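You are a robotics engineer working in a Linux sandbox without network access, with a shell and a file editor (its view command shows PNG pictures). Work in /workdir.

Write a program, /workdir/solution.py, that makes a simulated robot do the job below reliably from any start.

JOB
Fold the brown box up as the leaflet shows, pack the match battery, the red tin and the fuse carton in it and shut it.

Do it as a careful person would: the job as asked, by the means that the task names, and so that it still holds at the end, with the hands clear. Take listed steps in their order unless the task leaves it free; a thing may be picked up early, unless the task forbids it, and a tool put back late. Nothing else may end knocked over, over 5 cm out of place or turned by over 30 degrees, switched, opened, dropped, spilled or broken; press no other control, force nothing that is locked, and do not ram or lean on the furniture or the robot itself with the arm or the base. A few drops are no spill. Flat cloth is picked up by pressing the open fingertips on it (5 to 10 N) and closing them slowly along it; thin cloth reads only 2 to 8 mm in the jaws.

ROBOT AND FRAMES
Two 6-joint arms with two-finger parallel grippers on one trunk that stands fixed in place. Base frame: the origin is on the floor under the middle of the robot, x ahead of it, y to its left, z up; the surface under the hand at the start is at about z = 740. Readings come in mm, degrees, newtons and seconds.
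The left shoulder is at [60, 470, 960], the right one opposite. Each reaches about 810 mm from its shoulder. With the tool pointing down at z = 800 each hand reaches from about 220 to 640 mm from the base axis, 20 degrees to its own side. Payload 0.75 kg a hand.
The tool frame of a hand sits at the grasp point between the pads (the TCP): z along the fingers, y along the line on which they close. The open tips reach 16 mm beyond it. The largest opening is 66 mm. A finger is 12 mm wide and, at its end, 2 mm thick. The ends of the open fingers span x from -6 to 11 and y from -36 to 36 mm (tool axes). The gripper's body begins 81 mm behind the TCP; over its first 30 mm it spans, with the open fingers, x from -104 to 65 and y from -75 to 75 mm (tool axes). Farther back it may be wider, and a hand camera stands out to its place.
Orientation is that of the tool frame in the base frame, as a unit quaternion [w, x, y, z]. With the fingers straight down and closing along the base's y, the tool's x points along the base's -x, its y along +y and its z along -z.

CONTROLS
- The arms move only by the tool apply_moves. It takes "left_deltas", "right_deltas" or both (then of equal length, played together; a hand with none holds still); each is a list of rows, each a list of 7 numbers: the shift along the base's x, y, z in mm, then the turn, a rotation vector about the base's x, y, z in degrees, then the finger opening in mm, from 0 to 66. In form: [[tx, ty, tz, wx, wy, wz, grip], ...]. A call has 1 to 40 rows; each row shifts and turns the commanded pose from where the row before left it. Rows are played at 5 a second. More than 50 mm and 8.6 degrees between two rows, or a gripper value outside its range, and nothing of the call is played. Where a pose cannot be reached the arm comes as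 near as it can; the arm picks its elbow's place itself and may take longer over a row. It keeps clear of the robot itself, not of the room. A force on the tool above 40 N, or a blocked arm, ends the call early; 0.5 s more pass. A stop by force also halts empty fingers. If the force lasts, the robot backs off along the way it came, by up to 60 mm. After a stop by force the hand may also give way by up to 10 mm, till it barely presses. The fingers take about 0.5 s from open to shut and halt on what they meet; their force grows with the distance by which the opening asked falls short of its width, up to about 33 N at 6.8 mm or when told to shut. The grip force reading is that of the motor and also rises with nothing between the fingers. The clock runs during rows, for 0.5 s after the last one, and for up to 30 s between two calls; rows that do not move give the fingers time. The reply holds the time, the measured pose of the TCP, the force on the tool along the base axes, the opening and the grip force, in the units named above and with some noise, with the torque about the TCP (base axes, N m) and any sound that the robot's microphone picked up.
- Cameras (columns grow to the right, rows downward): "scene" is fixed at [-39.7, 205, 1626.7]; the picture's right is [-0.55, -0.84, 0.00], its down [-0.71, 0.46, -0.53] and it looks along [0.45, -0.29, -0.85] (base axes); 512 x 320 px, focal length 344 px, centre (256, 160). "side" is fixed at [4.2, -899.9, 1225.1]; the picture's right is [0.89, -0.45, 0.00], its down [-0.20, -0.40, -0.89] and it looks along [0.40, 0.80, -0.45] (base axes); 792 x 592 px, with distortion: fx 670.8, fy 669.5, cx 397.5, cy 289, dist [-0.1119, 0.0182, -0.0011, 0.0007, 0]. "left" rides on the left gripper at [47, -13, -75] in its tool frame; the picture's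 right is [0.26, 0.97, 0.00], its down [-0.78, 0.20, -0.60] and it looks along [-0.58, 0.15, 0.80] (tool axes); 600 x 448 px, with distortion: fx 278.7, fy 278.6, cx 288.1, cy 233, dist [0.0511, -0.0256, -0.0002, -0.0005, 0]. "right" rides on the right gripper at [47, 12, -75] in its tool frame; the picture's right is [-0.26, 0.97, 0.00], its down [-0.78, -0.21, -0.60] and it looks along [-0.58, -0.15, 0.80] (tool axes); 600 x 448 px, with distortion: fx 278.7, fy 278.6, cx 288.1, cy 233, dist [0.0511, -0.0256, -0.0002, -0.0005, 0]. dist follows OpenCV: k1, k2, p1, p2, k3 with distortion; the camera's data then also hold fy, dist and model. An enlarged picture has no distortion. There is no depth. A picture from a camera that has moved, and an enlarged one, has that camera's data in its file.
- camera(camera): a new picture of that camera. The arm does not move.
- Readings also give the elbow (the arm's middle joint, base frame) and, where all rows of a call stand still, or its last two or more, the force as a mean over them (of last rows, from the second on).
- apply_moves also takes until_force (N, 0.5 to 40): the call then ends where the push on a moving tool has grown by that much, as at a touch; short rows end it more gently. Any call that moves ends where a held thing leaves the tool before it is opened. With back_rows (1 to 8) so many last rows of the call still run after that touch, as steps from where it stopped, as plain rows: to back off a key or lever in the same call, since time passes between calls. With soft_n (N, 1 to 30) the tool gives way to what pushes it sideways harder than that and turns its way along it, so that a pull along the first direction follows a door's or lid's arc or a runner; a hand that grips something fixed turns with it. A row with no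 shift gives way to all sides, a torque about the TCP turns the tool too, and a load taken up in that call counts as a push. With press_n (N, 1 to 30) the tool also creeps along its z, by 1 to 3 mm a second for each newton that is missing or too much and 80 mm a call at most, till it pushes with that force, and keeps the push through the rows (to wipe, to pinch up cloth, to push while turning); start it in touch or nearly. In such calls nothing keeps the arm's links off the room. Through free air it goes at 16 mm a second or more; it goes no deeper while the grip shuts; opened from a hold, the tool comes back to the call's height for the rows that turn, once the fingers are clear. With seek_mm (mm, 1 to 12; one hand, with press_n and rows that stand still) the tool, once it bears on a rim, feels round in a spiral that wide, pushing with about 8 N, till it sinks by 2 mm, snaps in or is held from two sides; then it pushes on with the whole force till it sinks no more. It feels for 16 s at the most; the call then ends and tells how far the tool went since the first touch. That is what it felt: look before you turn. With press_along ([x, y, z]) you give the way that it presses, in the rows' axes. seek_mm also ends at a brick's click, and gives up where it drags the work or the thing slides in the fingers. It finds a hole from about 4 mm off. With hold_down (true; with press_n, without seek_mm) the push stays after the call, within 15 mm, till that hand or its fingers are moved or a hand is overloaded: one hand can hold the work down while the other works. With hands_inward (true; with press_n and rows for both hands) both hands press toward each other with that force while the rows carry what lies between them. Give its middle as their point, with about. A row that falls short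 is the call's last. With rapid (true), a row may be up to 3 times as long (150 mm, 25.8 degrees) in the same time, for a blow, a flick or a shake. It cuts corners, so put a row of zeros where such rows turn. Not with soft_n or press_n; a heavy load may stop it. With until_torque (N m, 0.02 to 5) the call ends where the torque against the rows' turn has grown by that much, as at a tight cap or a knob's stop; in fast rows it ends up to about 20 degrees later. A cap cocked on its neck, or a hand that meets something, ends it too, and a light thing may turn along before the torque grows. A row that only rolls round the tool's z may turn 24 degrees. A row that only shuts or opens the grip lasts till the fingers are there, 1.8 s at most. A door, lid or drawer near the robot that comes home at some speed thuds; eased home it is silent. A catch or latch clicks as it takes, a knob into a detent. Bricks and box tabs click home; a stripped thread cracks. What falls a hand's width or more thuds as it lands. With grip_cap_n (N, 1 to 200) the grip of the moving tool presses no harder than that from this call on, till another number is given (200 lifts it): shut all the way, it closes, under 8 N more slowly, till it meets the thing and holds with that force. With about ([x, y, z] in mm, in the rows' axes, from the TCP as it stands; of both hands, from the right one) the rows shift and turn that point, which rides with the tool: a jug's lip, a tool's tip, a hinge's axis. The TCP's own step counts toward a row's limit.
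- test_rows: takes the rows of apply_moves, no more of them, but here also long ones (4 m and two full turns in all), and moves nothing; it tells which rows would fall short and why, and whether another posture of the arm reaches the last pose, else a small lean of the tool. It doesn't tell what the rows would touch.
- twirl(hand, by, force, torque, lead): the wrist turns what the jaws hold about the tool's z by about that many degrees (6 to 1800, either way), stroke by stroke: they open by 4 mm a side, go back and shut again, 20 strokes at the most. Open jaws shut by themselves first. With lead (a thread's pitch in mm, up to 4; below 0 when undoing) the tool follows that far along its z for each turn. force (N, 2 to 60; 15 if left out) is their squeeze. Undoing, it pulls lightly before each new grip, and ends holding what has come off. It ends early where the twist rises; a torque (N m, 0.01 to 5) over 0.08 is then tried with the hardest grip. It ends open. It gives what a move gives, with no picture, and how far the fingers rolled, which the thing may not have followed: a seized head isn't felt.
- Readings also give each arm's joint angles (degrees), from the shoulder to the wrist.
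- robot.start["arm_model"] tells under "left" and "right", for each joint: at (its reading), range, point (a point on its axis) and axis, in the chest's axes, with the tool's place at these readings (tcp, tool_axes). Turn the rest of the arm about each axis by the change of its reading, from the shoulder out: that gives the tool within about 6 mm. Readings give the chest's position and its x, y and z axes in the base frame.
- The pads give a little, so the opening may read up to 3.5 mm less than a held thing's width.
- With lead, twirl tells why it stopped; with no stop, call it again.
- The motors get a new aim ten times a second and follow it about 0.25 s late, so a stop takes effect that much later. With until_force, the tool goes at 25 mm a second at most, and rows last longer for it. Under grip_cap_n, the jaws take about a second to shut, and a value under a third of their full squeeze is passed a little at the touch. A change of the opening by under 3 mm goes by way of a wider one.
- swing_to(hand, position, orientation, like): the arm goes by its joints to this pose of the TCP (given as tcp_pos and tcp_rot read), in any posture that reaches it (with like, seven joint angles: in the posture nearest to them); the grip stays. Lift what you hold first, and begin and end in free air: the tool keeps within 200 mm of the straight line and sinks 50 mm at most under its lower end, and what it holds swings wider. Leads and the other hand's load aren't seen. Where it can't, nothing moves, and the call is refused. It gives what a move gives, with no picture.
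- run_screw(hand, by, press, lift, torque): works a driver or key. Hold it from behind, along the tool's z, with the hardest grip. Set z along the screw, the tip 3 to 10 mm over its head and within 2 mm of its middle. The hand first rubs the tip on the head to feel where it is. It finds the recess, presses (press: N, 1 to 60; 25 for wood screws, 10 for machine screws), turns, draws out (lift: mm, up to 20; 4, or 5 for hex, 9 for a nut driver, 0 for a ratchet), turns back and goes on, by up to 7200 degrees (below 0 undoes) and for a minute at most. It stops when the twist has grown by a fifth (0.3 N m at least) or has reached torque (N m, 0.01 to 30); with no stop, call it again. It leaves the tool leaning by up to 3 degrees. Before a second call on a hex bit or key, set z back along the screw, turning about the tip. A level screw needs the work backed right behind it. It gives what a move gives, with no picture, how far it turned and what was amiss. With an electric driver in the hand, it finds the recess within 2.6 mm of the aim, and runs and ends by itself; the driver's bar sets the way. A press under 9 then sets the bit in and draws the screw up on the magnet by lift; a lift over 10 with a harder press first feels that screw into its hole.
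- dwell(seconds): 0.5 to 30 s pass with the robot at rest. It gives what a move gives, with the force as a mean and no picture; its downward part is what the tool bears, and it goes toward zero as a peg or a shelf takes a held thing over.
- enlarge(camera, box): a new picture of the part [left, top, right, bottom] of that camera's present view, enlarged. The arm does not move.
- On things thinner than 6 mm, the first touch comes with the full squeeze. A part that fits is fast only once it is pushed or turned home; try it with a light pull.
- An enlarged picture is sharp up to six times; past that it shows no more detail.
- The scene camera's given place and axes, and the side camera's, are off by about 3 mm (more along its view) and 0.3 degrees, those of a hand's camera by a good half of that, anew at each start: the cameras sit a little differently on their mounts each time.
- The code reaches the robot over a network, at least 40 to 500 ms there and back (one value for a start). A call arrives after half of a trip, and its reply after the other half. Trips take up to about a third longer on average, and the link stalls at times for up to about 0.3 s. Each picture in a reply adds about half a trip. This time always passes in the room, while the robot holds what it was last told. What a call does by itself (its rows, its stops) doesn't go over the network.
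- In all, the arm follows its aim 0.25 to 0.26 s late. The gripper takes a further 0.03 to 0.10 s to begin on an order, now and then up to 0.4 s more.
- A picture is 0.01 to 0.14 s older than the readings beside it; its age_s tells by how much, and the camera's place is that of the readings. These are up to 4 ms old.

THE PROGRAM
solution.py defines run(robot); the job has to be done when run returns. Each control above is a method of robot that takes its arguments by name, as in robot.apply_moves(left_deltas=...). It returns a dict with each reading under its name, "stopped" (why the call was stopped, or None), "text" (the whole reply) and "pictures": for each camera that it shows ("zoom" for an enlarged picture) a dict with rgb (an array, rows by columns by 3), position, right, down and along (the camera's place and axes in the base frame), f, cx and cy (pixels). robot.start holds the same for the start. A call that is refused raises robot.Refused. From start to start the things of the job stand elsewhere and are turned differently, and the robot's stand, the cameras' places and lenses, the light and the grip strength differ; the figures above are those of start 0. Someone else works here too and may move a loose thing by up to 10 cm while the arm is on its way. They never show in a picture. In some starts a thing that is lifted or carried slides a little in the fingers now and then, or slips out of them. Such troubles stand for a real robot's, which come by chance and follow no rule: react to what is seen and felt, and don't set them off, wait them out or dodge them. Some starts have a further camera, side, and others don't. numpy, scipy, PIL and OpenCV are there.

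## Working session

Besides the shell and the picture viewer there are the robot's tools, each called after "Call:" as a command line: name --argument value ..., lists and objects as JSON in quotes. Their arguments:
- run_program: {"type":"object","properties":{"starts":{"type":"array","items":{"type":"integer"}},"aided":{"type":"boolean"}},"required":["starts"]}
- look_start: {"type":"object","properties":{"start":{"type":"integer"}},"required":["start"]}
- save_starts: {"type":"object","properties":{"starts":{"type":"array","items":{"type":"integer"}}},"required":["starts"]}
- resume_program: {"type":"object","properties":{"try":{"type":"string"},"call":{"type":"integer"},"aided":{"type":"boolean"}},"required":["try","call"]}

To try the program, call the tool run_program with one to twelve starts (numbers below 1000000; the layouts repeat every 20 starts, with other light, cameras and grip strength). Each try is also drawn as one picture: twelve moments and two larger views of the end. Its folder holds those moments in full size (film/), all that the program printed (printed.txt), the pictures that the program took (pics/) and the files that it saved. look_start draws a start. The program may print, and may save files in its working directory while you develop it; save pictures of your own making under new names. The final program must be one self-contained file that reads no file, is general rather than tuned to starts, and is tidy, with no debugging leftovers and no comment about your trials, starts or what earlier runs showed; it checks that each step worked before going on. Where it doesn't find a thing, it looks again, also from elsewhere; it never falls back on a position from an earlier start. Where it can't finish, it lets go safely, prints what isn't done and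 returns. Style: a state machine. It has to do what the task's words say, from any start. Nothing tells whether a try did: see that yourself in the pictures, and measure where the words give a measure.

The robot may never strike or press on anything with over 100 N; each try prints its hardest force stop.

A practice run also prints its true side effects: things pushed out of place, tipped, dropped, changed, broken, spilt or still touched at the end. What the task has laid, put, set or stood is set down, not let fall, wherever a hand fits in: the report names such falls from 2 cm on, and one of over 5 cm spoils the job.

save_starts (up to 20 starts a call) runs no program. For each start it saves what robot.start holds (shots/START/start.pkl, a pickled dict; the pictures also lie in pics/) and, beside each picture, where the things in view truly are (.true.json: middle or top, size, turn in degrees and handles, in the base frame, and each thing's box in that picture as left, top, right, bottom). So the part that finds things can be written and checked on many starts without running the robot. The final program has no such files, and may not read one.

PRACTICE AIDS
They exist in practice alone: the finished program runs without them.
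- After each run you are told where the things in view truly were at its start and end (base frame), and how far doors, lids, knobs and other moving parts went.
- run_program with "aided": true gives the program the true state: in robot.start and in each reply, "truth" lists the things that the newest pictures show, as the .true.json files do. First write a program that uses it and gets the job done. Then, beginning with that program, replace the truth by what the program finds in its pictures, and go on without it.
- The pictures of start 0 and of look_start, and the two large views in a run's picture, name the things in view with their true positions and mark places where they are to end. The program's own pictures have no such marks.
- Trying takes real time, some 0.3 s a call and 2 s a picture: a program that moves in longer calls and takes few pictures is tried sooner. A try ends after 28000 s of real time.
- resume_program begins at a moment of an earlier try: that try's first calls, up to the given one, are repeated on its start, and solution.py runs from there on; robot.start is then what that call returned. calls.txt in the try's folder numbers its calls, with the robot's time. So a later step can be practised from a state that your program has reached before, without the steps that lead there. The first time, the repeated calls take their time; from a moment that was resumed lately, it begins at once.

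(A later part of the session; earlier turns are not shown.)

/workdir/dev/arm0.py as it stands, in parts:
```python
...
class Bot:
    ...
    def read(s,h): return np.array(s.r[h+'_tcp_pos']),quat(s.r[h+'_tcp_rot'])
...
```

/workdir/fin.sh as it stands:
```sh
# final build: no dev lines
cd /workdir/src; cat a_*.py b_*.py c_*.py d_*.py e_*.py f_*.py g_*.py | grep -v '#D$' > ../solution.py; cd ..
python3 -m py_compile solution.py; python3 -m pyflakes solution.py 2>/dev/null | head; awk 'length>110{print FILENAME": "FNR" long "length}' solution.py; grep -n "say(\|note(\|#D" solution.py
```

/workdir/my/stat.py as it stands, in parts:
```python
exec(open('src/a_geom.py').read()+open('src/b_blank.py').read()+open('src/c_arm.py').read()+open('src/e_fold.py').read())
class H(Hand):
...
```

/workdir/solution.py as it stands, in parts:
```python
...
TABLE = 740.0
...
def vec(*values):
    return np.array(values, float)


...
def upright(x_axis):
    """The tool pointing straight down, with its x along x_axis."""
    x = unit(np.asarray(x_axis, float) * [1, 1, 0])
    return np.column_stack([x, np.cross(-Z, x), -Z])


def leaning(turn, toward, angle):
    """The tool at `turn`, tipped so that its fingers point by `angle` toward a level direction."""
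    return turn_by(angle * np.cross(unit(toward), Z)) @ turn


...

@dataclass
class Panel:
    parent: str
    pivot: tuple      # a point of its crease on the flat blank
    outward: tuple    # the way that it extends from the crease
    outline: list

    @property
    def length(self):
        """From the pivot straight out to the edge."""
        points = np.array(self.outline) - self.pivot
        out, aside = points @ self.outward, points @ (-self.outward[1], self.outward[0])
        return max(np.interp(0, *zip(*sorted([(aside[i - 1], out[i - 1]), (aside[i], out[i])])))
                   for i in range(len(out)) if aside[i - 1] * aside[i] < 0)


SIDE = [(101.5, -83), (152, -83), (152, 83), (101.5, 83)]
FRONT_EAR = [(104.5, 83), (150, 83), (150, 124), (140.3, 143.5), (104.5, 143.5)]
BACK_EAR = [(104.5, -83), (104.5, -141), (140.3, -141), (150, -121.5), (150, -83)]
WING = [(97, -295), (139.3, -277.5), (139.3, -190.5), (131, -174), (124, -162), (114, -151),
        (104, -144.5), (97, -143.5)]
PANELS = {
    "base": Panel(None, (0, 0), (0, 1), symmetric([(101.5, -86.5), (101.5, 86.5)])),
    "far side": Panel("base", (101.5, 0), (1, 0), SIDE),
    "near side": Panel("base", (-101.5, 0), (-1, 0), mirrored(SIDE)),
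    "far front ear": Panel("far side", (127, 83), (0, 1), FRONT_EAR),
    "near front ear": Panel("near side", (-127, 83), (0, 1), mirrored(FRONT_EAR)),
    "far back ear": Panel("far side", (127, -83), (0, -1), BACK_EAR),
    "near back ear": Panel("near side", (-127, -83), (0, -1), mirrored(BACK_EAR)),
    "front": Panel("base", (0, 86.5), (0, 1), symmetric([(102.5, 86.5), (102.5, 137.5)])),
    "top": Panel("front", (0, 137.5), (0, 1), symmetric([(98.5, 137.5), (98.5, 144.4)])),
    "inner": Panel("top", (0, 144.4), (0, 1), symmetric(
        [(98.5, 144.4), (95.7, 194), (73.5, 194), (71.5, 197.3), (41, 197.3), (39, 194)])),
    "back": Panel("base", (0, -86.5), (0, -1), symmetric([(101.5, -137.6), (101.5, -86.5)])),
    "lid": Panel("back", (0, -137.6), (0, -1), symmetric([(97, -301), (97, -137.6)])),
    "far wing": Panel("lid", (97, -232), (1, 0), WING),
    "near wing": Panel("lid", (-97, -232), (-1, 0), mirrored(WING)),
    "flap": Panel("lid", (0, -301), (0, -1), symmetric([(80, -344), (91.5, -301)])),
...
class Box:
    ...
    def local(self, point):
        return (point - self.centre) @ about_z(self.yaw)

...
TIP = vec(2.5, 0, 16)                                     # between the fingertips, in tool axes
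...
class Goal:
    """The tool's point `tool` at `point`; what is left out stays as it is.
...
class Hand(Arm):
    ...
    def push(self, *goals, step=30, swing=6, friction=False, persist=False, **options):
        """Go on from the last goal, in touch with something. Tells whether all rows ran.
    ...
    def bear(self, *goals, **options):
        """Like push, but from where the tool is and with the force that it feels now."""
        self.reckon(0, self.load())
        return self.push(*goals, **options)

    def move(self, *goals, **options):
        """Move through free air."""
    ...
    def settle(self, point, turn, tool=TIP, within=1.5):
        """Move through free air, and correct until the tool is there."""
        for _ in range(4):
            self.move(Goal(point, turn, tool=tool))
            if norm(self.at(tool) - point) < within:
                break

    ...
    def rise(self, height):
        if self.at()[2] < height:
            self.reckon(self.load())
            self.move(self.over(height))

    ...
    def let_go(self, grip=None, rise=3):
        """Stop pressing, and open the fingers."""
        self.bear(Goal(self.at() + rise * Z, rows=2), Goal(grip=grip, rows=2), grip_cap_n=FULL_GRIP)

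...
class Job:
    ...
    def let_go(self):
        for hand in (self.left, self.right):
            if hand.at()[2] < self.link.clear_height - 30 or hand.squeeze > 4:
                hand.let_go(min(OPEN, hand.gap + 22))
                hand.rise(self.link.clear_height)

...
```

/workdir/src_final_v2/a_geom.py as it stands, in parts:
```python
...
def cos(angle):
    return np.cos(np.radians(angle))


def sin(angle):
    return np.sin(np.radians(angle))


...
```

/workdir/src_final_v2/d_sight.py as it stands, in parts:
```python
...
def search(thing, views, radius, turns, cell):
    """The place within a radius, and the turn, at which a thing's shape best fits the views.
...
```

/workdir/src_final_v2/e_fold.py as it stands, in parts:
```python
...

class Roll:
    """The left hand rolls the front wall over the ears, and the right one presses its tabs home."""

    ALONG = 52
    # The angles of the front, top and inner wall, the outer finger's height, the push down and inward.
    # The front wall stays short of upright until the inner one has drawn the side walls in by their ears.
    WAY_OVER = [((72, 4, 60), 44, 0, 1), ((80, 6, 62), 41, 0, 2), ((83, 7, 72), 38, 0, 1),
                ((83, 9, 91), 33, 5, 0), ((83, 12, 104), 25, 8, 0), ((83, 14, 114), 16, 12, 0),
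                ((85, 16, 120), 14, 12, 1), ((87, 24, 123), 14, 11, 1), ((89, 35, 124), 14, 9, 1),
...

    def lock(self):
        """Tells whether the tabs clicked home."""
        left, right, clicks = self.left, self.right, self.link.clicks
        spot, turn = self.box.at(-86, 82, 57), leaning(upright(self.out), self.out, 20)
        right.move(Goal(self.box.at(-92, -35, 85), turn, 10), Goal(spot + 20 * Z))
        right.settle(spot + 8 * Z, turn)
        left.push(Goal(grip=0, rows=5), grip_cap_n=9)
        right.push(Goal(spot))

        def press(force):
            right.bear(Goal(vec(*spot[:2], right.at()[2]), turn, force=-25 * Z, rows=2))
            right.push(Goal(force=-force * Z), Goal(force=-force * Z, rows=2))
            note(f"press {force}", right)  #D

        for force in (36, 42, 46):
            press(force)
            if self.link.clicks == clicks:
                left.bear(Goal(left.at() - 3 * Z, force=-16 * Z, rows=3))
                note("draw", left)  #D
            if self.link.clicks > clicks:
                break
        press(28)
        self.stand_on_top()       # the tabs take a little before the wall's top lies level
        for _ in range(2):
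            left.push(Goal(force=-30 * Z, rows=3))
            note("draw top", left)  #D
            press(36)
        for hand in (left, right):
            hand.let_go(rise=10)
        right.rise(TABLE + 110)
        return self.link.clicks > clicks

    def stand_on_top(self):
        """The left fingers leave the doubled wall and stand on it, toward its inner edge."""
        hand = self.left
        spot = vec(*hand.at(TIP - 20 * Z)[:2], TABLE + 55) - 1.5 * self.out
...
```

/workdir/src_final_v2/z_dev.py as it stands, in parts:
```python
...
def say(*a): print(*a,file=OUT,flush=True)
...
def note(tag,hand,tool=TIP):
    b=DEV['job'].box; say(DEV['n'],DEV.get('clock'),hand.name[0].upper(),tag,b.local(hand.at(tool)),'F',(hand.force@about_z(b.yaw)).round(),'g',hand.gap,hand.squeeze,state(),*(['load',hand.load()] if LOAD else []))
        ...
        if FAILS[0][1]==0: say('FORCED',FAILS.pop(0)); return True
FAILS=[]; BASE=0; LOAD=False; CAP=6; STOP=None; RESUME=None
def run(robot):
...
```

View /workdir/my/d104.png

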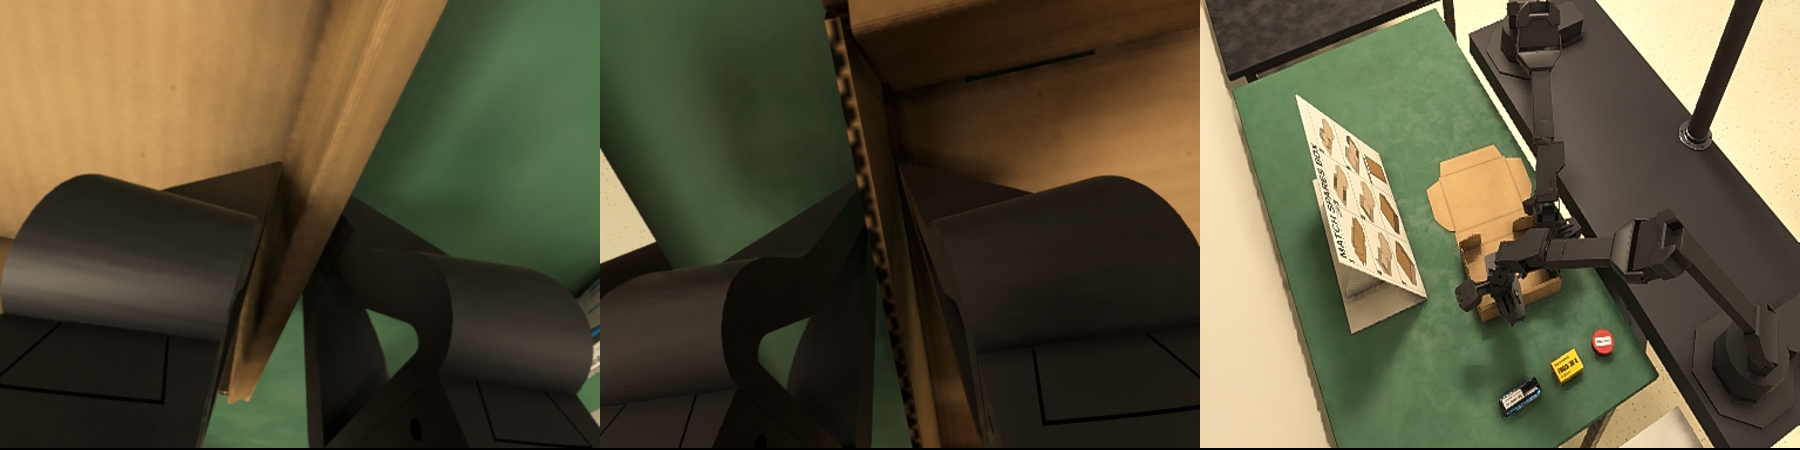

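```bash
cd /workdir; cat > my/lockstat.py <<'EOF'
import glob,re,sys,numpy as np
def at(p,u,v):
    a=np.radians(p[2]); return np.array([p[0]+u*np.cos(a)-v*np.sin(a),p[1]+u*np.sin(a)+v*np.cos(a)])
def pose(l):
    m=re.search(r'\| (-?\d+) (-?\d+) (-?\d+)( tilt \d+)?\s*$',l); return m and np.array([float(x) for x in m.groups()[:3]])
def loc(l): return np.array(re.search(r'\[([^\]]*)\]',l)[1].split(),float)
for f in sorted(sum([glob.glob(f'runs/{p}*/dbg.txt') for p in sys.argv[1:]],[])):
    look=None; st=0
    for l in open(f):
        if 'LOOK' in l and 'FAILED' not in l: look=pose(l); est=np.array(re.search(r'\| (\S+) (\S+) (\S+)',l).groups(),float)
        if ' rolled ' in l and look is not None and pose(l) is not None: r=pose(l); lv=loc(l); st=1; P=[]
        if st and 'R press' in l: P.append((loc(l),pose(l)))
        if st and P and ('=====' in l):
            st=0; p=P[0][1]
            print(f.split('/')[1],'left v %.0f'%lv[1],'shift at left %3.0f right %3.0f'%((at(r,52,83)-at(l0,52,83))[1],(at(r,-86,83)-at(l0,-86,83))[1]),'at press %3.0f'%(at(p,-86,83)-at(l0,-86,83))[1],'est err %3.0f'%(at(l0,-86,83)-at(e0,-86,83))[1],'R v',' '.join('%.0f'%q[0][1] for q in P),'z',' '.join('%.0f'%q[0][2] for q in P))
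        if ' rolled ' in l and look is not None: l0,e0=look,est
EOF
python3 my/lockstat.py 09 103 | tail -48
```

```text
090_start38 left v 84 shift at left   0 right   0 at press  -2 est err  -3 R v 80 z 59
093_start44 left v 81 shift at left  -2 right  -2 at press  -5 est err   0 R v 80 80 80 z 58 56 56
093_start45 left v 80 shift at left  -3 right  -1 at press  -1 est err  -0 R v 80 79 z 55 52
093_start46 left v 78 shift at left  -7 right  -2 at press  -4 est err  -1 R v 78 79 z 52 52
093_start48 left v 85 shift at left   2 right   2 at press   1 est err   4 R v 82 80 80 z 56 54 53
093_start49 left v 82 shift at left  -2 right   0 at press  -1 est err   4 R v 81 80 80 z 58 56 56
093_start51 left v 83 shift at left   0 right   0 at press  -1 est err  -1 R v 76 76 77 z 57 54 54
093_start52 left v 77 shift at left  -4 right  -2 at press  -4 est err  -2 R v 81 80 z 60 56
094_start45 left v 84 shift at left   0 right   0 at press  -1 est err   1 R v 78 78 79 78 z 56 53 52 52
094_start46 left v 83 shift at left  -2 right   0 at press  -2 est err  -0 R v 77 79 80 z 55 52 52
094_start47 left v 82 shift at left  -2 right   0 at press  -3 est err   2 R v 81 80 80 79 z 58 56 56 55
094_start48 left v 80 shift at left  -4 right  -2 at press  -2 est err   4 R v 79 78 79 z 56 53 52
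094_start53 left v 73 shift at left -12 right  -7 at press  -8 est err  -2 R v 80 79 80 80 z 58 56 55 55
094_start57 left v 71 shift at left -11 right  -9 at press -13 est err   3 R v 80 84 85 82 z 53 53 53 50
094_start57 left v 82 shift at left  -2 right   0 at press  -1 est err   3 R v 80 80 80 z 57 54 54
094_start58 left v 83 shift at left   0 right   0 at press  -1 est err  -3 R v 78 78 79 z 56 54 53
094_start59 left v 83 shift at left  -1 right  -1 at press  -2 est err   4 R v 80 80 79 z 57 55 55
094_start60 left v 81 shift at left  -2 right  -2 at press  -3 est err   1 R v 80 80 80 82 z 57 54 54 53
094_start67 left v 70 shift at left -13 right  -6 at press  -6 est err   2 R v 80 79 80 80 z 60 55 55 56
095_start46 left v 83 shift at left   0 right   0 at press  -2 est err  -0 R v 81 80 80 79 z 56 53 53 52
095_start47 left v 83 shift at left  -2 right   0 at press  -3 est err   2 R v 80 79 80 80 z 58 56 55 55
095_start48 left v 84 shift at left   0 right   0 at press  -3 est err   3 R v 79 78 79 78 z 57 54 54 54
095_start53 left v 86 shift at left   1 right   3 at press   0 est err  -2 R v 80 80 79 79 z 56 54 54 54
095_start54 left v 86 shift at left   1 right   6 at press  -1 est err  -1 R v 78 77 77 79 z 56 54 54 53
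095_start55 left v 85 shift at left  -0 right   2 at press  -2 est err   1 R v 79 79 78 79 z 56 54 54 53
095_start57 left v 82 shift at left  -1 right   1 at press  -1 est err   4 R v 80 81 80 80 z 56 54 54 54
095_start67 left v 86 shift at left   1 right   3 at press   2 est err   1 R v 76 78 78 78 z 55 56 56 56
095_start67 left v 83 shift at left  -1 right   1 at press  -4 est err   2 R v 79 80 79 79 z 59 57 56 55
096_start61 left v 84 shift at left   0 right   0 at press  -1 est err   4 R v 80 82 81 81 z 54 54 52 52
096_start62 left v 87 shift at left   3 right   5 at press   0 est err   3 R v 81 81 80 80 80 80 z 58 55 55 55 54 54
096_start63 left v 86 shift at left   1 right   6 at press   0 est err   1 R v 78 79 79 79 80 z 55 54 54 52 52
096_start64 left v 84 shift at left   0 right   0 at press  -4 est err   0 R v 81 81 76 77 z 58 55 52 53
096_start65 left v 84 shift at left   0 right   0 at press  -1 est err  -2 R v 78 79 79 80 80 z 57 55 55 55 54
096_start66 left v 83 shift at left  -1 right  -1 at press  -4 est err  -1 R v 80 79 79 79 80 z 56 54 54 52 52
096_start68 left v 82 shift at left  -3 right  -1 at press  -2 est err   3 R v 82 80 80 80 80 z 58 55 55 54 54
096_start69 left v 82 shift at left  -3 right   2 at press  -1 est err   4 R v 81 80 80 80 80 z 57 55 55 54 54
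096_start70 left v 84 shift at left   0 right   0 at press  -2 est err   0 R v 81 80 80 81 80 z 58 56 56 56 55
096_start71 left v 83 shift at left   0 right   0 at press  -2 est err  -2 R v 80 80 80 80 z 58 56 55 54
096_start72 left v 84 shift at left  -0 right   2 at press  -3 est err  -2 R v 81 80 81 81 z 60 58 58 58
096_start73 left v 82 shift at left  -2 right   0 at press  -2 est err  -2 R v 79 80 80 80 79 z 58 56 55 56 56
103_start84 left v 83 shift at left  -1 right  -1 at press  -3 est err   1 R v 81 81 81 82 z 57 56 54 54
103_start96 left v 82 shift at left  -4 right  -2 at press  -3 est err   7 R v 80 80 79 79 80 z 57 56 55 53 53
103_start97 left v 84 shift at left  -0 right   2 at press  -1 est err   3 R v 79 78 78 82 81 z 57 55 53 53 53
```

```bash
cd /workdir; for f in runs/09[3-6]_start*/dbg.txt; do awk -v f=$(basename $(dirname $f)) '/ rolled /{st=1;s=""} st&&/click/{s=s" CLICK"} st&&/passed its limit/{s=s" stop"} st&&/R press/{s=s" p"$5} st&&/draw on top/{s=s" ON"} st&&/draw top/{l=$0; sub(/.*draw top \[ */,"",l); split(l,a,/[] ]+/); s=s" L("a[2]","a[3]")"} st&&/LOOK/{t=$0; sub(/.*TRUE/,"",t); match(t,/top:[0-9]+/); print f,s,substr(t,RSTART,RLENGTH); st=0}' $f; done | tail -32
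```

```text
094_start55  top:24
094_start55  top:24
094_start55  top:24
094_start55  top:24
094_start57  p36 p42 stop p50 stop p58 top:34
094_start57  top:22
094_start57  p36 CLICK p38 stop p38 top:92
094_start58  p36 CLICK p38 stop p38 top:92
094_start59  p36 CLICK p38 stop p38 top:93
094_start60  p36 CLICK p42 stop p38 p38 top:93
094_start67  p36 CLICK p42 p38 stop p38 top:93
095_start46  p36 CLICK p42 stop p38 p38 top:92
095_start47  p36 CLICK p42 p38 stop p38 top:93
095_start48  p36 CLICK p42 stop p38 p38 top:92
095_start53  p36 p42 CLICK stop p38 p38 top:81
095_start54  p36 CLICK stop p42 p38 stop p38 top:88
095_start55  p36 CLICK stop p42 p38 p38 top:90
095_start57  p36 CLICK stop p42 p38 p38 top:86
095_start67  p36 stop p42 stop p50 stop p58 top:33
095_start67  p36 p42 CLICK stop p38 p38 top:90
096_start61  CLICK p36 p28 ON L(83.2,54.4) p36 L(82.5,53.8) p36 top:94
096_start62  p36 stop p42 p46 CLICK p28 ON L(90.,55.7) p36 L(92.7,54.3) p36 top:84
096_start63  p36 CLICK stop p42 p28 ON L(87.7,54.8) p36 L(89.4,54.2) p36 top:95
096_start64  p36 CLICK p28 stop ON L(85.8,42.7) p36 L(86.3,40.2) stop p36 top:88
096_start65  p36 CLICK stop p42 p28 ON L(89.1,55.1) p36 L(91.6,52.4) p36 top:90
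096_start66  p36 CLICK stop p42 p28 ON L(80.8,54.5) p36 L(81.5,54.3) p36 top:94
096_start68  p36 CLICK p42 stop p28 ON L(79.9,56.1) p36 L(80.7,55.3) p36 stop top:93
096_start69  p36 CLICK stop p42 p28 ON L(84.2,56.2) p36 L(84.4,55.7) p36 stop top:88
096_start70  p36 CLICK stop p42 p28 ON L(83.2,54.5) p36 L(85.2,51.9) p36 top:90
096_start71  p36 CLICK p28 ON L(81.6,53.6) p36 L(82.8,54.7) p36 top:93
096_start72  p36 CLICK p28 ON L(79.3,59.6) p36 L(79.9,59.7) p36 top:91
096_start73  p36 CLICK stop p42 p28 ON L(85.2,56.4) p36 L(86.5,56.5) p36 top:82
```

```bash
cd /workdir; python3 - <<'EOF'
p='src/e_fold.py'; s=open(p).read()
i=s.index('    def lock(self):')
s=s[:i]+'''    def lock(self):
        """Tells whether the tabs clicked home."""
        left, right, clicks = self.left, self.right, self.link.clicks
        drift = self.box.local(left.at())[1] - 83          # of the wall between the left fingers
        tread = Tread(right, self.box.at(-86, 83.5 + drift / 2, 57),
                      leaning(upright(self.out), self.out, 20), 10, self.out)
        right.move(Goal(self.box.at(-92, -35, 85), tread.turn, tread.gap))
        left.push(Goal(grip=0, rows=5), grip_cap_n=9)
        tread.step_on()
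        for force in (36, 42, 46):
            tread.press(force)
            if self.link.clicks == clicks:
                left.bear(Goal(left.at() - 3 * Z, force=-16 * Z, rows=3))
                note("draw", left)  #D
            if self.link.clicks > clicks:
                self.level(tread)
                break
        right.let_go(rise=10)
        right.rise(TABLE + 110)
        return self.link.clicks > clicks

    def level(self, tread):
        """The tabs take a little before the wall's top lies level: the left fingers press on it too."""
        hand = self.left
        tread.press(28)
        spot = vec(*hand.at(TIP - 20 * Z)[:2], TABLE + 55) - 2.5 * self.out
        second = Tread(hand, spot, self.straight, 0, self.out)
        hand.let_go(24, 2)
        hand.rise(spot[2] + 30)
        second.step_on()
        for _ in range(2):
            second.press(30)
            tread.press(36)
        hand.let_go(rise=10)
'''
s=s.replace('class Roll:','''@dataclass
class Tread:
    """Fingertips that press on the narrow top of the doubled wall; `out` points across it."""
    hand: Hand
    spot: np.ndarray
    turn: np.ndarray
    gap: float
    out: np.ndarray

    @property
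    def stands(self):
        return self.hand.at()[2] > TABLE + 46

    def step_on(self):
        self.hand.move(Goal(self.spot + 22 * Z, self.turn, self.gap, rows=3))
        self.hand.settle(self.spot + 8 * Z, self.turn)
        note("over the top", self.hand)  #D
        self.hand.push(Goal(self.spot, rows=2))

    def press(self, force):
        """Fingers that slide off are set on again, nearer the other edge."""
        hand = self.hand
        for _ in range(3):
            hand.bear(Goal(vec(*self.spot[:2], hand.at()[2]), self.turn, force=-25 * Z, rows=2))
            if self.stands:
                hand.push(Goal(force=-force * Z), Goal(force=-force * Z, rows=2))
            note(f"press {force}", hand)  #D
            if self.stands:
                return
            say("   SLID OFF")  #D
            self.spot = self.spot + 4 * np.sign((self.spot - hand.at()) @ self.out) * self.out
            hand.bear(Goal(hand.at() + 3 * Z, rows=2))
            hand.rise(self.spot[2] + 22)
            self.step_on()


class Roll:''')
s=s.replace("self.box.at(-86, 83.5 + drift / 2, 57),","self.box.at(-86, 83.5 + drift / 2, 57),",1)
s=s.replace("        right.move(Goal(self.box.at(-92, -35, 85), tread.turn, tread.gap))\n","        tread.spot = tread.spot + MISAIM * self.out  #D\n        right.move(Goal(self.box.at(-92, -35, 85), tread.turn, tread.gap))\n")
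open(p,'w').write(s)
p='src/z_dev.py'; s=open(p).read(); s=s.replace("FAILS=[];","MISAIM=0; FAILS=[];"); open(p,'w').write(s)
EOF
sh mk.sh FAR_WING 103_start96 449; echo "MISAIM=-11" >> solution.py; tail -3 solution.py
```

```text
STOP='FAR_WING'
RESUME=('103_start96',449)
MISAIM=-11
```

Call:
resume_program --try "103_start96" --call 449 --aided true

```text
start 96: the program ran to its end; ended at 1004 s after 167 calls; force stops 4, the hardest at 44 N; side effects: none; picture: runs/106_start96/film.png
truly, at the start (base frame, mm): brown box middle [486.0, -243.0, 741.0], turned -180.0 degrees; match battery middle [323.0, 105.0, 749.0], turned 88.0 degrees; brown box inside top [486.0, -245.0, 743.0], turned -180.0 degrees; red tin middle [508.0, 18.0, 751.0], turned 37.0 degrees; fuse carton middle [536.0, 133.0, 750.0], turned 169.0 degrees; brown box right front ear middle [359.0, -131.0, 741.0], turned to -0.0 degrees (shut 90.0, open 0.0); brown box right side middle [359.0, -244.0, 741.0], turned to 0.0 degrees (shut 90.0, open 0.0); brown box front wall middle [486.0, -131.0, 741.0], turned to -0.0 degrees (shut 90.0, open 0.0); brown box wall top middle [486.0, -102.0, 741.0], turned to -0.0 degrees (shut 90.0, open 0.0); brown box right back ear middle [360.0, -355.0, 741.0], turned to 0.0 degrees (shut 90.0, open 0.0); brown box inner wall middle [486.0, -74.0, 741.0], turned to -0.0 degrees (shut 90.0, open 0.0); brown box back wall middle [487.0, -356.0, 741.0], turned to -0.0 degrees (shut 90.0, open 0.0); brown box left front ear middle [613.0, -131.0, 741.0], turned to -0.0 degrees (shut 90.0, open 0.0); brown box right lid wing middle [370.0, -466.0, 741.0], turned to 0.0 degrees (shut 90.0, open 0.0); brown box left side middle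 [614.0, -243.0, 741.0], turned to 0.0 degrees (shut 90.0, open 0.0)
truly, at the end (base frame, mm): brown box middle [365.0, 17.0, 742.0], turned 176.0 degrees; match battery middle [320.0, 273.0, 749.0], turned 90.0 degrees; brown box inside top [365.0, 16.0, 743.0], turned 176.0 degrees; red tin middle [433.0, 273.0, 751.0], turned 38.0 degrees; fuse carton middle [519.0, 275.0, 750.0], turned -178.0 degrees; brown box wall top middle [372.0, 101.0, 792.0], turned to 94.0 degrees (shut 90.0, open 0.0); brown box right back ear middle [286.0, -64.0, 767.0], turned to 83.0 degrees (shut 90.0, open 0.0); brown box left back ear middle [432.0, -75.0, 767.0], turned to 82.9 degrees (shut 90.0, open 0.0); brown box right side middle [264.0, 25.0, 767.0], turned to 90.4 degrees (shut 90.0, open 0.0); brown box left side middle [467.0, 10.0, 767.0], turned to 89.9 degrees (shut 90.0, open 0.0); brown box inner wall middle [371.0, 97.0, 767.0], turned to 85.2 degrees (shut 90.0, open 0.0); brown box front wall middle [372.0, 104.0, 767.0], turned to 89.5 degrees (shut 90.0, open 0.0); brown box back wall middle [357.0, -95.0, 742.0], turned to -0.2 degrees (shut 90.0, open 0.0); brown box right front ear middle [300.0, 106.0, 767.0], turned to 89.6 degrees (shut 90.0, open 0.0); brown box left front ear middle [444.0, 95.0, 767.0], turned to 89.6 degrees (shut 90.0, open 0.0); brown box lid middle [349.0, -201.0, 741.0], turned to 0.2 degrees (shut 90.0, open 0.0)
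truly, parts that move: brown box right front ear turns from 90 (shut) to 0 (open) degrees: -0 at the start, -59.3 to 153.8 on the way, 89.6 at the end; brown box right side turns from 90 (shut) to 0 (open) degrees: 0 at the start, 0 to 158 on the way, 90.4 at the end; brown box front wall turns from 90 (shut) to 0 (open) degrees: -0 at the start, -1.8 to 90.5 on the way, 89.5 at the end; brown box wall top turns from 90 (shut) to 0 (open) degrees: -0 at the start, -0.6 to 95.4 on the way, 94 at the end; brown box right back ear turns from 90 (shut) to 0 (open) degrees: 0 at the start, -59.5 to 161 on the way, 83 at the end; brown box inner wall turns from 90 (shut) to 0 (open) degrees: -0 at the start, -0.2 to 128.3 on the way, 85.2 at the end; brown box back wall turns from 90 (shut) to 0 (open) degrees: -0 at the start, -1.7 to 1 on the way, -0.2 at the end; brown box left front ear turns from 90 (shut) to 0 (open) degrees: -0 at the start, -29 to 161 on the way, 89.6 at the end
At 749 s: roll the front wall over and lock it
At 866 s: roll the front wall over and lock it
```

```bash
cd /workdir; grep -v "plan\| roll \| up \|behind" runs/106_start96/dbg.txt | cut -c1-190
```

```text
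===== 0 748.8 FRONT
   agree 100 1 1 mm 0.7
4 755.8   pinched in [-2.4 18.3] out [ 1.4 18.3] phi -0 F [-0. -0.  3.] g 1.8 32.9 inner:42 nfe:79 ffe:83 ns:89 fs:87 nbe:84 fbe:84 | 373 -230 0
5 759.8 R hauled [-96.   -2.6  21.3] F [ -2. -10.  10.] g 1.8 33.1  | 370 5 -5
8 762.7 R hauled [-103.3    1.8   21.5] F [4. 5. 3.] g 1.8 33.0  | 363 11 -4
10 765.7   left in [-11.   71.3] out [35.  71.3] phi -0 F [-0. -2. -4.] g 44.1 0.1  | 360 11 -4
   agree 622 8 13 mm 0.3
20 781.4 LOOK 1 fs:88 ns:91 ffe:87 nfe:87 fbe:87 nbe:88 inner:45 | 364.3 3.8 -4.9   TRUE inner:42 nfe:79 ffe:83 ns:90 fs:87 nbe:84 fbe:84 | 360 11 -4
   agree 120 0 0 mm 0.3
24 788.5 R pressed [ -0.3 -35.3   4.9] F [ 3.  3. 16.] g 17.4 0.0  | 360 11 -4
   >> 39 stopped in row 3 (left hand): the held thing left the tool; the commanded pose is now the measured one
   >> 41 stopped in row 3 (left hand): the held thing left the tool; the commanded pose is now the measured one
   >> 42 stopped in row 3 (left hand): the held thing left the tool; the commanded pose is now the measured one
   >> 44 stopped in row 3 (left hand): the held thing left the tool; the commanded pose is now the measured one
47 827.0 L rolled [52.3 85.2 13.8] F [-1.  2. -1.] g 8.3 15.4  | 374 10 -4 tilt 1
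53 836.3 R over the top [-86.2  73.6  63.9] F [ 0. -0.  2.] g 9.2 0.1  | 374 9 -4 tilt 1
56 840.1 R press 36 [-87.3  70.7  53.1] F [ 4. 13. 27.] g 9.2 0.0  | 375 8 -4 tilt 2
57 841.5 L draw [52.2 84.9  9.4] F [ 2. -3.  9.] g 8.3 15.1 inner:119 | 376 9 -3
59 844.0 R press 42 [-85.2  70.2  52.9] F [-0. -3. 37.] g 9.2 0.0  | 376 9 -3
60 845.3 L draw [52.3 85.1  8.9] F [-3.  2. 18.] g 8.3 15.5 top:60 | 376 9 -3
   >> 61 stopped in row 2 (right hand): the force on the tool passed its limit at 44 N (the readings are from after the stop); the commanded pose is now the measured one
62 848.1 R press 46 [-85.5  70.5  53. ] F [ 2. 10. 30.] g 8.9 0.1  | 376 9 -3
63 849.5 L draw [52.4 85.1  9.2] F [ 2. -0. 17.] g 8.3 16.1  | 376 9 -3
   agree 371 4 14 mm 0.3
73 866.5 LOOK 2 fs:88 ns:90 ffe:87 nfe:87 fbe:86 nbe:88 front:52 top:32 inner:75 | 387.9 6.8 0.5   TRUE inner:74 nfe:87 top:33 ffe:86 front:52 ns:89 fs:88 nbe:83 fbe:83 | 384 15 1
===== 73 866.5 FRONT
   agree 112 0 0 mm 0.9
77 874.5   pinched in [-2.5 16.5] out [ 1.3 16.5] phi -0 F [-1. -1.  4.] g 1.8 33.0  | 385 15 1
78 875.7 R hauled [-97.8   0.   19.7] F [ 4.  9. -2.] g 1.8 33.0  | 369 11 -3
79 876.6 R hauled [-102.3    0.1   19.6] F [ 4. 10. -3.] g 1.8 32.9  | 364 10 -4
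81 879.6   left in [-7.8 79. ] out [38.2 78.4] phi -1 F [-0. -2. -4.] g 44.2 0.0  | 364 10 -5
   agree 681 10 13 mm 0.3
91 895.2 LOOK 3 fs:88 ns:90 ffe:87 nfe:87 fbe:85 nbe:88 front:51 top:33 inner:74 | 367.8 2.6 -5.3   TRUE inner:74 nfe:87 top:33 ffe:85 front:52 ns:90 fs:87 nbe:83 fbe:83 | 364 10 -5
   agree 141 0 0 mm 0.2
95 902.4 R pressed [ -1.3 -36.6   4.7] F [ 2.  3. 14.] g 17.1 0.0  | 364 10 -5
   >> 110 stopped in row 3 (left hand): the held thing left the tool; the commanded pose is now the measured one
   >> 112 stopped in row 3 (left hand): the held thing left the tool; the commanded pose is now the measured one
   >> 113 stopped in row 1 (left hand): the held thing left the tool; the commanded pose is now the measured one
   >> 115 stopped in row 3 (left hand): the held thing left the tool; the commanded pose is now the measured one
   >> 116 stopped in row 2 (left hand): the held thing left the tool; the commanded pose is now the measured one
   >> 117 stopped in row 2 (left hand): the held thing left the tool; the commanded pose is now the measured one
120 940.5 L rolled [47.4 84.3 12.2] F [-1.  2. -0.] g 8.3 21.8  | 364 9 -5 tilt 1
126 949.5 R over the top [-84.8  73.   64.7] F [-0.  0.  3.] g 9.1 0.0  | 365 8 -5 tilt 1
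128 952.0 R press 36 [-83.2  53.5  31.3] F [1. 0. 2.] g 9.1 0.0  | 365 7 -5 tilt 2
   SLID OFF
132 956.6 R over the top [-86.7  75.7  64.8] F [1. 1. 2.] g 9.1 0.0  | 365 7 -5 tilt 2
135 960.4 R press 36 [-86.1  74.4  55.2] F [ 1.  5. 29.] g 9.3 1.1  | 365 7 -5 tilt 2
136 961.8 L draw [47.5 83.3  8.6] F [ 4. -3.  9.] g 8.3 22.3 inner:117 top:62 | 365 8 -4
138 964.3 R press 42 [-85.4  74.4  52.9] F [ 1.  3. 38.] g 8.9 0.0 inner:104 top:76 | 365 8 -4 tilt 1
   >> 139 heard: click, click
139 965.7 L draw [47.7 83.7  5.7] F [ 0.  1. 19.] g 8.4 22.4 inner:94 top:87 | 365 8 -4
141 968.3 R press 28 [-85.3  73.8  51.3] F [ -4. -10.  30.] g 8.9 0.1 inner:87 top:93 | 365 8 -4 tilt 1
147 975.7 L over the top [48.  81.2 62. ] F [-6.  5.  1.] g 0.0 23.8 inner:85 top:95 | 365 8 -5 tilt 1
150 979.4 L press 30 [47.9 82.3 54.7] F [ 5. -5. 21.] g 0.0 23.4  | 365 8 -5 tilt 1
152 982.0 R press 36 [-85.7  75.6  50.7] F [-1. -4. 37.] g 8.9 0.0  | 365 9 -5 tilt 1
154 984.5 L press 30 [47.6 82.6 54.4] F [-2.  2. 29.] g 0.0 23.4  | 365 9 -5 tilt 1
156 987.1 R press 36 [-85.5  76.6  50.6] F [ 2.  2. 38.] g 9.0 0.0 back:-2 | 365 9 -5 tilt 2
   >> 157 stopped in row 3 (right hand): the force on the tool passed its limit at 41 N (the readings are from after the stop); the commanded pose is now the measured one
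   agree 348 5 13 mm 0.2
167 1003.6 LOOK 4 fs:91 ns:91 ffe:87 nfe:80 fbe:86 nbe:88 front:89 top:79 inner:100 | 369.5 9.4 -5.1   TRUE inner:85 nfe:90 top:94 ffe:90 front:90 ns:90 fs:90 nbe:83 fbe:83 | 365 17 -4
===== 167 1003.6 FAR_WING
```

```bash
cd /workdir; sh fin.sh; wc -l solution.py; diff my/final_v2.py solution.py; cp solution.py my/final_v3.py; rm -rf src_final_v3; cp -r src src_final_v3
```

```text
1957 solution.py
1165a1166,1198
> @dataclass
> class Tread:
>     """Fingertips that press on the narrow top of the doubled wall; `out` points across it."""
>     hand: Hand
>     spot: np.ndarray
>     turn: np.ndarray
>     gap: float
>     out: np.ndarray
> 
>     @property
>     def stands(self):
>         return self.hand.at()[2] > TABLE + 46
> 
>     def step_on(self):
>         self.hand.move(Goal(self.spot + 22 * Z, self.turn, self.gap, rows=3))
>         self.hand.settle(self.spot + 8 * Z, self.turn)
>         self.hand.push(Goal(self.spot, rows=2))
> 
>     def press(self, force):
>         """Fingers that slide off are set on again, nearer the other edge."""
>         hand = self.hand
>         for _ in range(3):
>             hand.bear(Goal(vec(*self.spot[:2], hand.at()[2]), self.turn, force=-25 * Z, rows=2))
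>             if self.stands:
>                 hand.push(Goal(force=-force * Z), Goal(force=-force * Z, rows=2))
>             if self.stands:
>                 return
>             self.spot = self.spot + 4 * np.sign((self.spot - hand.at()) @ self.out) * self.out
>             hand.bear(Goal(hand.at() + 3 * Z, rows=2))
>             hand.rise(self.spot[2] + 22)
>             self.step_on()
> 
> 
1232,1234c1265,1268
<         spot, turn = self.box.at(-86, 82, 57), leaning(upright(self.out), self.out, 20)
<         right.move(Goal(self.box.at(-92, -35, 85), turn, 10), Goal(spot + 20 * Z))
<         right.settle(spot + 8 * Z, turn)
---
>         drift = self.box.local(left.at())[1] - 83          # of the wall between the left fingers
>         tread = Tread(right, self.box.at(-86, 83.5 + drift / 2, 57),
>                       leaning(upright(self.out), self.out, 20), 10, self.out)
>         right.move(Goal(self.box.at(-92, -35, 85), tread.turn, tread.gap))
1236,1241c1270
<         right.push(Goal(spot))
< 
<         def press(force):
<             right.bear(Goal(vec(*spot[:2], right.at()[2]), turn, force=-25 * Z, rows=2))
<             right.push(Goal(force=-force * Z), Goal(force=-force * Z, rows=2))
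< 
---
>         tread.step_on()
1243c1272
<             press(force)
---
>             tread.press(force)
1246a1276
>                 self.level(tread)
1248,1254c1278
<         press(28)
<         self.stand_on_top()       # the tabs take a little before the wall's top lies level
<         for _ in range(2):
<             left.push(Goal(force=-30 * Z, rows=3))
<             press(36)
<         for hand in (left, right):
<             hand.let_go(rise=10)
---
>         right.let_go(rise=10)
1258,1259c1282,1283
<     def stand_on_top(self):
<         """The left fingers leave the doubled wall and stand on it, toward its inner edge."""
---
>     def level(self, tread):
>         """The tabs take a little before the wall's top lies level: the left fingers press on it too."""
1261c1285,1287
<         spot = vec(*hand.at(TIP - 20 * Z)[:2], TABLE + 55) - 1.5 * self.out
---
>         tread.press(28)
>         spot = vec(*hand.at(TIP - 20 * Z)[:2], TABLE + 55) - 2.5 * self.out
>         second = Tread(hand, spot, self.straight, 0, self.out)
1264,1266c1290,1294
<         hand.move(Goal(spot + 24 * Z, self.straight, 0, rows=3))
<         hand.settle(spot + 8 * Z, self.straight)
<         hand.push(Goal(spot, rows=2))
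---
>         second.step_on()
>         for _ in range(2):
>             second.press(30)
>             tread.press(36)
>         hand.let_go(rise=10)
```

Call:
run_program --starts '[98,99,100,101,102,103,104,105,106,107,108,116]'

```text
start 98: the program ran to its end; ended at 899 s after 501 calls; force stops 4, the hardest at 67 N; side effects: none; picture: runs/107_start98/film.png
truly, at the start (base frame, mm): brown box middle [356.0, -1.0, 741.0], turned 179.0 degrees; match battery middle [269.0, 285.0, 749.0], turned -75.0 degrees; brown box inside top [356.0, -3.0, 743.0], turned 179.0 degrees; red tin middle [438.0, 291.0, 751.0], turned 45.0 degrees; fuse carton middle [584.0, 311.0, 750.0], turned -160.0 degrees; brown box front wall middle [357.0, 111.0, 741.0], turned to -0.0 degrees (shut 90.0, open 0.0); brown box back wall middle [354.0, -113.0, 741.0], turned to -0.0 degrees (shut 90.0, open 0.0); brown box right side middle [229.0, 1.0, 741.0], turned to 0.0 degrees (shut 90.0, open 0.0); brown box left side middle [483.0, -2.0, 741.0], turned to 0.0 degrees (shut 90.0, open 0.0); brown box wall top middle [357.0, 140.0, 741.0], turned to -0.0 degrees (shut 90.0, open 0.0); brown box right front ear middle [230.0, 113.0, 741.0], turned to -0.0 degrees (shut 90.0, open 0.0); brown box inner wall middle [358.0, 169.0, 741.0], turned to -0.0 degrees (shut 90.0, open 0.0); brown box right back ear middle [228.0, -111.0, 741.0], turned to 0.0 degrees (shut 90.0, open 0.0); brown box left front ear middle [484.0, 110.0, 741.0], turned to -0.0 degrees (shut 90.0, open 0.0); brown box left back ear middle [481.0, -114.0, 741.0], turned to 0.0 degrees (shut 90.0, open 0.0); brown box lid middle [353.0, -220.0, 741.0], turned to 0.0 degrees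 (shut 90.0, open 0.0)
truly, at the end (base frame, mm): brown box middle [359.0, -236.0, 742.0], turned 177.0 degrees; match battery middle [269.0, 285.0, 749.0], turned -75.0 degrees; brown box inside top [359.0, -237.0, 743.0], turned 177.0 degrees; red tin middle [438.0, 291.0, 751.0], turned 45.0 degrees; fuse carton middle [584.0, 311.0, 750.0], turned -160.0 degrees; brown box right lid wing middle [231.0, -452.0, 742.0], turned to 0.1 degrees (shut 90.0, open 0.0); brown box lid middle [348.0, -455.0, 741.0], turned to 0.0 degrees (shut 90.0, open 0.0); brown box lid flap middle [343.0, -557.0, 742.0], turned to 0.1 degrees (shut 90.0, open 0.0); brown box right back ear middle [232.0, -336.0, 764.0], turned to -34.9 degrees (shut 90.0, open 0.0); brown box back wall middle [353.0, -348.0, 742.0], turned to -0.0 degrees (shut 90.0, open 0.0); brown box left lid wing middle [464.0, -464.0, 742.0], turned to 0.3 degrees (shut 90.0, open 0.0); brown box left back ear middle [429.0, -325.0, 769.0], turned to 84.4 degrees (shut 90.0, open 0.0); brown box right side middle [254.0, -230.0, 767.0], turned to 81.7 degrees (shut 90.0, open 0.0); brown box left side middle [462.0, -241.0, 767.0], turned to 86.3 degrees (shut 90.0, open 0.0); brown box right front ear middle [243.0, -122.0, 764.0], turned to -35.1 degrees (shut 90.0, open 0.0); brown box left front ear middle [437.0, -153.0, 769.0], turned to 83.6 degrees (shut 90.0, open 0.0)
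truly, parts that move: brown box front wall turns from 90 (shut) to 0 (open) degrees: -0 at the start, -5.1 to 1 on the way, -0.2 at the end; brown box back wall turns from 90 (shut) to 0 (open) degrees: -0 at the start, -1.5 to 0.5 on the way, -0 at the end; brown box right side turns from 90 (shut) to 0 (open) degrees: 0 at the start, 0 to 160.7 on the way, 81.7 at the end; brown box left side turns from 90 (shut) to 0 (open) degrees: 0 at the start, 0 to 151.5 on the way, 86.3 at the end; brown box wall top turns from 90 (shut) to 0 (open) degrees: -0 at the start, -0.1 to 1.8 on the way, -0 at the end; brown box right front ear turns from 90 (shut) to 0 (open) degrees: -0 at the start, -70.9 to 0.6 on the way, -35.1 at the end; brown box inner wall turns from 90 (shut) to 0 (open) degrees: -0 at the start, -0.1 to 2.8 on the way, 0.2 at the end; brown box right back ear turns from 90 (shut) to 0 (open) degrees: 0 at the start, -71.1 to 0.3 on the way, -34.9 at the end
At 0 s: find the blank
At 62 s: make room for folding
At 125 s: raise the far side wall
At 212 s: raise the near side wall
At 266 s: raise the near side wall
At 346 s: raise the near side wall
At 410 s: turn the four ears in
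At 525 s: turn the four ears in
At 581 s: turn the four ears in
At 632 s: turn the four ears in
At 685 s: turn the four ears in
At 737 s: turn the four ears in
At 788 s: turn the four ears in
At 839 s: turn the four ears in
Not done: turn the four ears in; crease the inner wall; roll the front wall over and lock it; raise the far wing; raise the near wing; raise the flap; pack the battery, the tin and the carton; shut the lid

start 99: the program ran to its end; ended at 1265 s after 655 calls; force stops 2, the hardest at 42 N; side effects: none; picture: runs/107_start99/film.png
truly, at the start (base frame, mm): brown box middle [361.0, -204.0, 741.0], turned 159.0 degrees; match battery middle [320.0, 86.0, 749.0], turned -1.0 degrees; brown box inside top [361.0, -206.0, 743.0], turned 159.0 degrees; red tin middle [470.0, 134.0, 751.0], turned 169.0 degrees; fuse carton middle [525.0, 46.0, 750.0], turned 128.0 degrees; brown box front wall middle [401.0, -99.0, 741.0], turned to -0.0 degrees (shut 90.0, open 0.0); brown box wall top middle [412.0, -72.0, 741.0], turned to -0.0 degrees (shut 90.0, open 0.0); brown box left side middle [480.0, -250.0, 741.0], turned to 0.0 degrees (shut 90.0, open 0.0); brown box back wall middle [321.0, -309.0, 741.0], turned to -0.0 degrees (shut 90.0, open 0.0); brown box right side middle [243.0, -159.0, 741.0], turned to 0.0 degrees (shut 90.0, open 0.0); brown box inner wall middle [422.0, -46.0, 741.0], turned to -0.0 degrees (shut 90.0, open 0.0); brown box left front ear middle [520.0, -144.0, 741.0], turned to -0.0 degrees (shut 90.0, open 0.0); brown box right front ear middle [283.0, -54.0, 741.0], turned to -0.0 degrees (shut 90.0, open 0.0); brown box left back ear middle [440.0, -354.0, 741.0], turned to 0.0 degrees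 (shut 90.0, open 0.0); brown box right back ear middle [203.0, -264.0, 741.0], turned to 0.0 degrees (shut 90.0, open 0.0); brown box lid middle [283.0, -409.0, 741.0], turned to 0.0 degrees (shut 90.0, open 0.0)
truly, at the end (base frame, mm): brown box middle [352.0, 47.0, 741.0], turned -172.0 degrees; match battery middle [361.0, 10.0, 752.0], turned -82.0 degrees; brown box inside top [352.0, 45.0, 743.0], turned -172.0 degrees; red tin middle [306.0, 63.0, 754.0], turned 167.0 degrees; fuse carton middle [389.0, 73.0, 753.0], turned -171.0 degrees; brown box wall top middle [341.0, 130.0, 792.0], turned to 92.6 degrees (shut 90.0, open 0.0); brown box front wall middle [340.0, 133.0, 767.0], turned to 89.4 degrees (shut 90.0, open 0.0); brown box lid flap middle [342.0, 121.0, 778.0], turned to 89.0 degrees (shut 90.0, open 0.0); brown box inner wall middle [341.0, 126.0, 767.0], turned to 86.6 degrees (shut 90.0, open 0.0); brown box right front ear middle [269.0, 120.0, 767.0], turned to 89.6 degrees (shut 90.0, open 0.0); brown box left front ear middle [412.0, 139.0, 767.0], turned to 89.6 degrees (shut 90.0, open 0.0); brown box lid middle [353.0, 40.0, 796.0], turned to 90.2 degrees (shut 90.0, open 0.0); brown box right lid wing middle [258.0, 31.0, 776.0], turned to 94.8 degrees (shut 90.0, open 0.0); brown box right side middle [251.0, 33.0, 767.0], turned to 89.5 degrees (shut 90.0, open 0.0); brown box left lid wing middle [447.0, 57.0, 776.0], turned to 92.9 degrees (shut 90.0, open 0.0); brown box left side middle [452.0, 61.0, 767.0], turned to 89.7 degrees (shut 90.0, open 0.0)
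truly, parts that move: brown box front wall turns from 90 (shut) to 0 (open) degrees: -0 at the start, -4.7 to 90.5 on the way, 89.4 at the end; brown box wall top turns from 90 (shut) to 0 (open) degrees: -0 at the start, -1 to 95.3 on the way, 92.6 at the end; brown box left side turns from 90 (shut) to 0 (open) degrees: 0 at the start, 0 to 149.1 on the way, 89.7 at the end; brown box back wall turns from 90 (shut) to 0 (open) degrees: -0 at the start, -1.6 to 90.5 on the way, 87.4 at the end; brown box right side turns from 90 (shut) to 0 (open) degrees: 0 at the start, 0 to 153.9 on the way, 89.5 at the end; brown box inner wall turns from 90 (shut) to 0 (open) degrees: -0 at the start, -0.1 to 125.8 on the way, 86.6 at the end; brown box left front ear turns from 90 (shut) to 0 (open) degrees: -0 at the start, -28.6 to 157.7 on the way, 89.6 at the end; brown box right front ear turns from 90 (shut) to 0 (open) degrees: -0 at the start, -45.2 to 158.1 on the way, 89.6 at the end
At 0 s: find the blank
At 74 s: make room for folding
At 135 s: make room for folding
At 160 s: make room for folding
At 184 s: make room for folding
At 184 s: raise the far side wall
At 221 s: raise the far side wall
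At 298 s: raise the near side wall
At 408 s: turn the four ears in
At 552 s: crease the inner wall
At 624 s: roll the front wall over and lock it
At 773 s: raise the far wing
At 864 s: raise the near wing
At 981 s: raise the flap
At 1054 s: pack the battery, the tin and the carton
At 1086 s: pack the battery, the tin and the carton
At 1111 s: pack the battery, the tin and the carton
At 1133 s: pack the battery, the tin and the carton
At 1153 s: shut the lid
The box is folded, packed and shut.

start 100: the program ran to its end; ended at 363 s after 269 calls; force stops 0; side effects: none; picture: runs/107_start100/film.png
truly, at the start (base frame, mm): brown box middle [327.0, -145.0, 741.0], turned 159.0 degrees; match battery middle [519.0, 178.0, 749.0], turned 97.0 degrees; brown box inside top [326.0, -147.0, 743.0], turned 159.0 degrees; red tin middle [451.0, 98.0, 751.0], turned 135.0 degrees; fuse carton middle [327.0, 149.0, 750.0], turned -114.0 degrees; brown box left side middle [445.0, -192.0, 741.0], turned to 0.0 degrees (shut 90.0, open 0.0); brown box back wall middle [286.0, -250.0, 741.0], turned to -0.0 degrees (shut 90.0, open 0.0); brown box left back ear middle [404.0, -296.0, 741.0], turned to 0.0 degrees (shut 90.0, open 0.0); brown box inner wall middle [389.0, 13.0, 741.0], turned to -0.0 degrees (shut 90.0, open 0.0); brown box front wall middle [368.0, -41.0, 741.0], turned to -0.0 degrees (shut 90.0, open 0.0); brown box left front ear middle [486.0, -87.0, 741.0], turned to -0.0 degrees (shut 90.0, open 0.0); brown box right front ear middle [250.0, 6.0, 741.0], turned to -0.0 degrees (shut 90.0, open 0.0); brown box wall top middle [378.0, -14.0, 741.0], turned to -0.0 degrees (shut 90.0, open 0.0); brown box right side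 middle [208.0, -99.0, 741.0], turned to 0.0 degrees (shut 90.0, open 0.0); brown box lid middle [246.0, -349.0, 741.0], turned to -0.0 degrees (shut 90.0, open 0.0); brown box left lid wing middle [354.0, -395.0, 741.0], turned to 0.0 degrees (shut 90.0, open 0.0)
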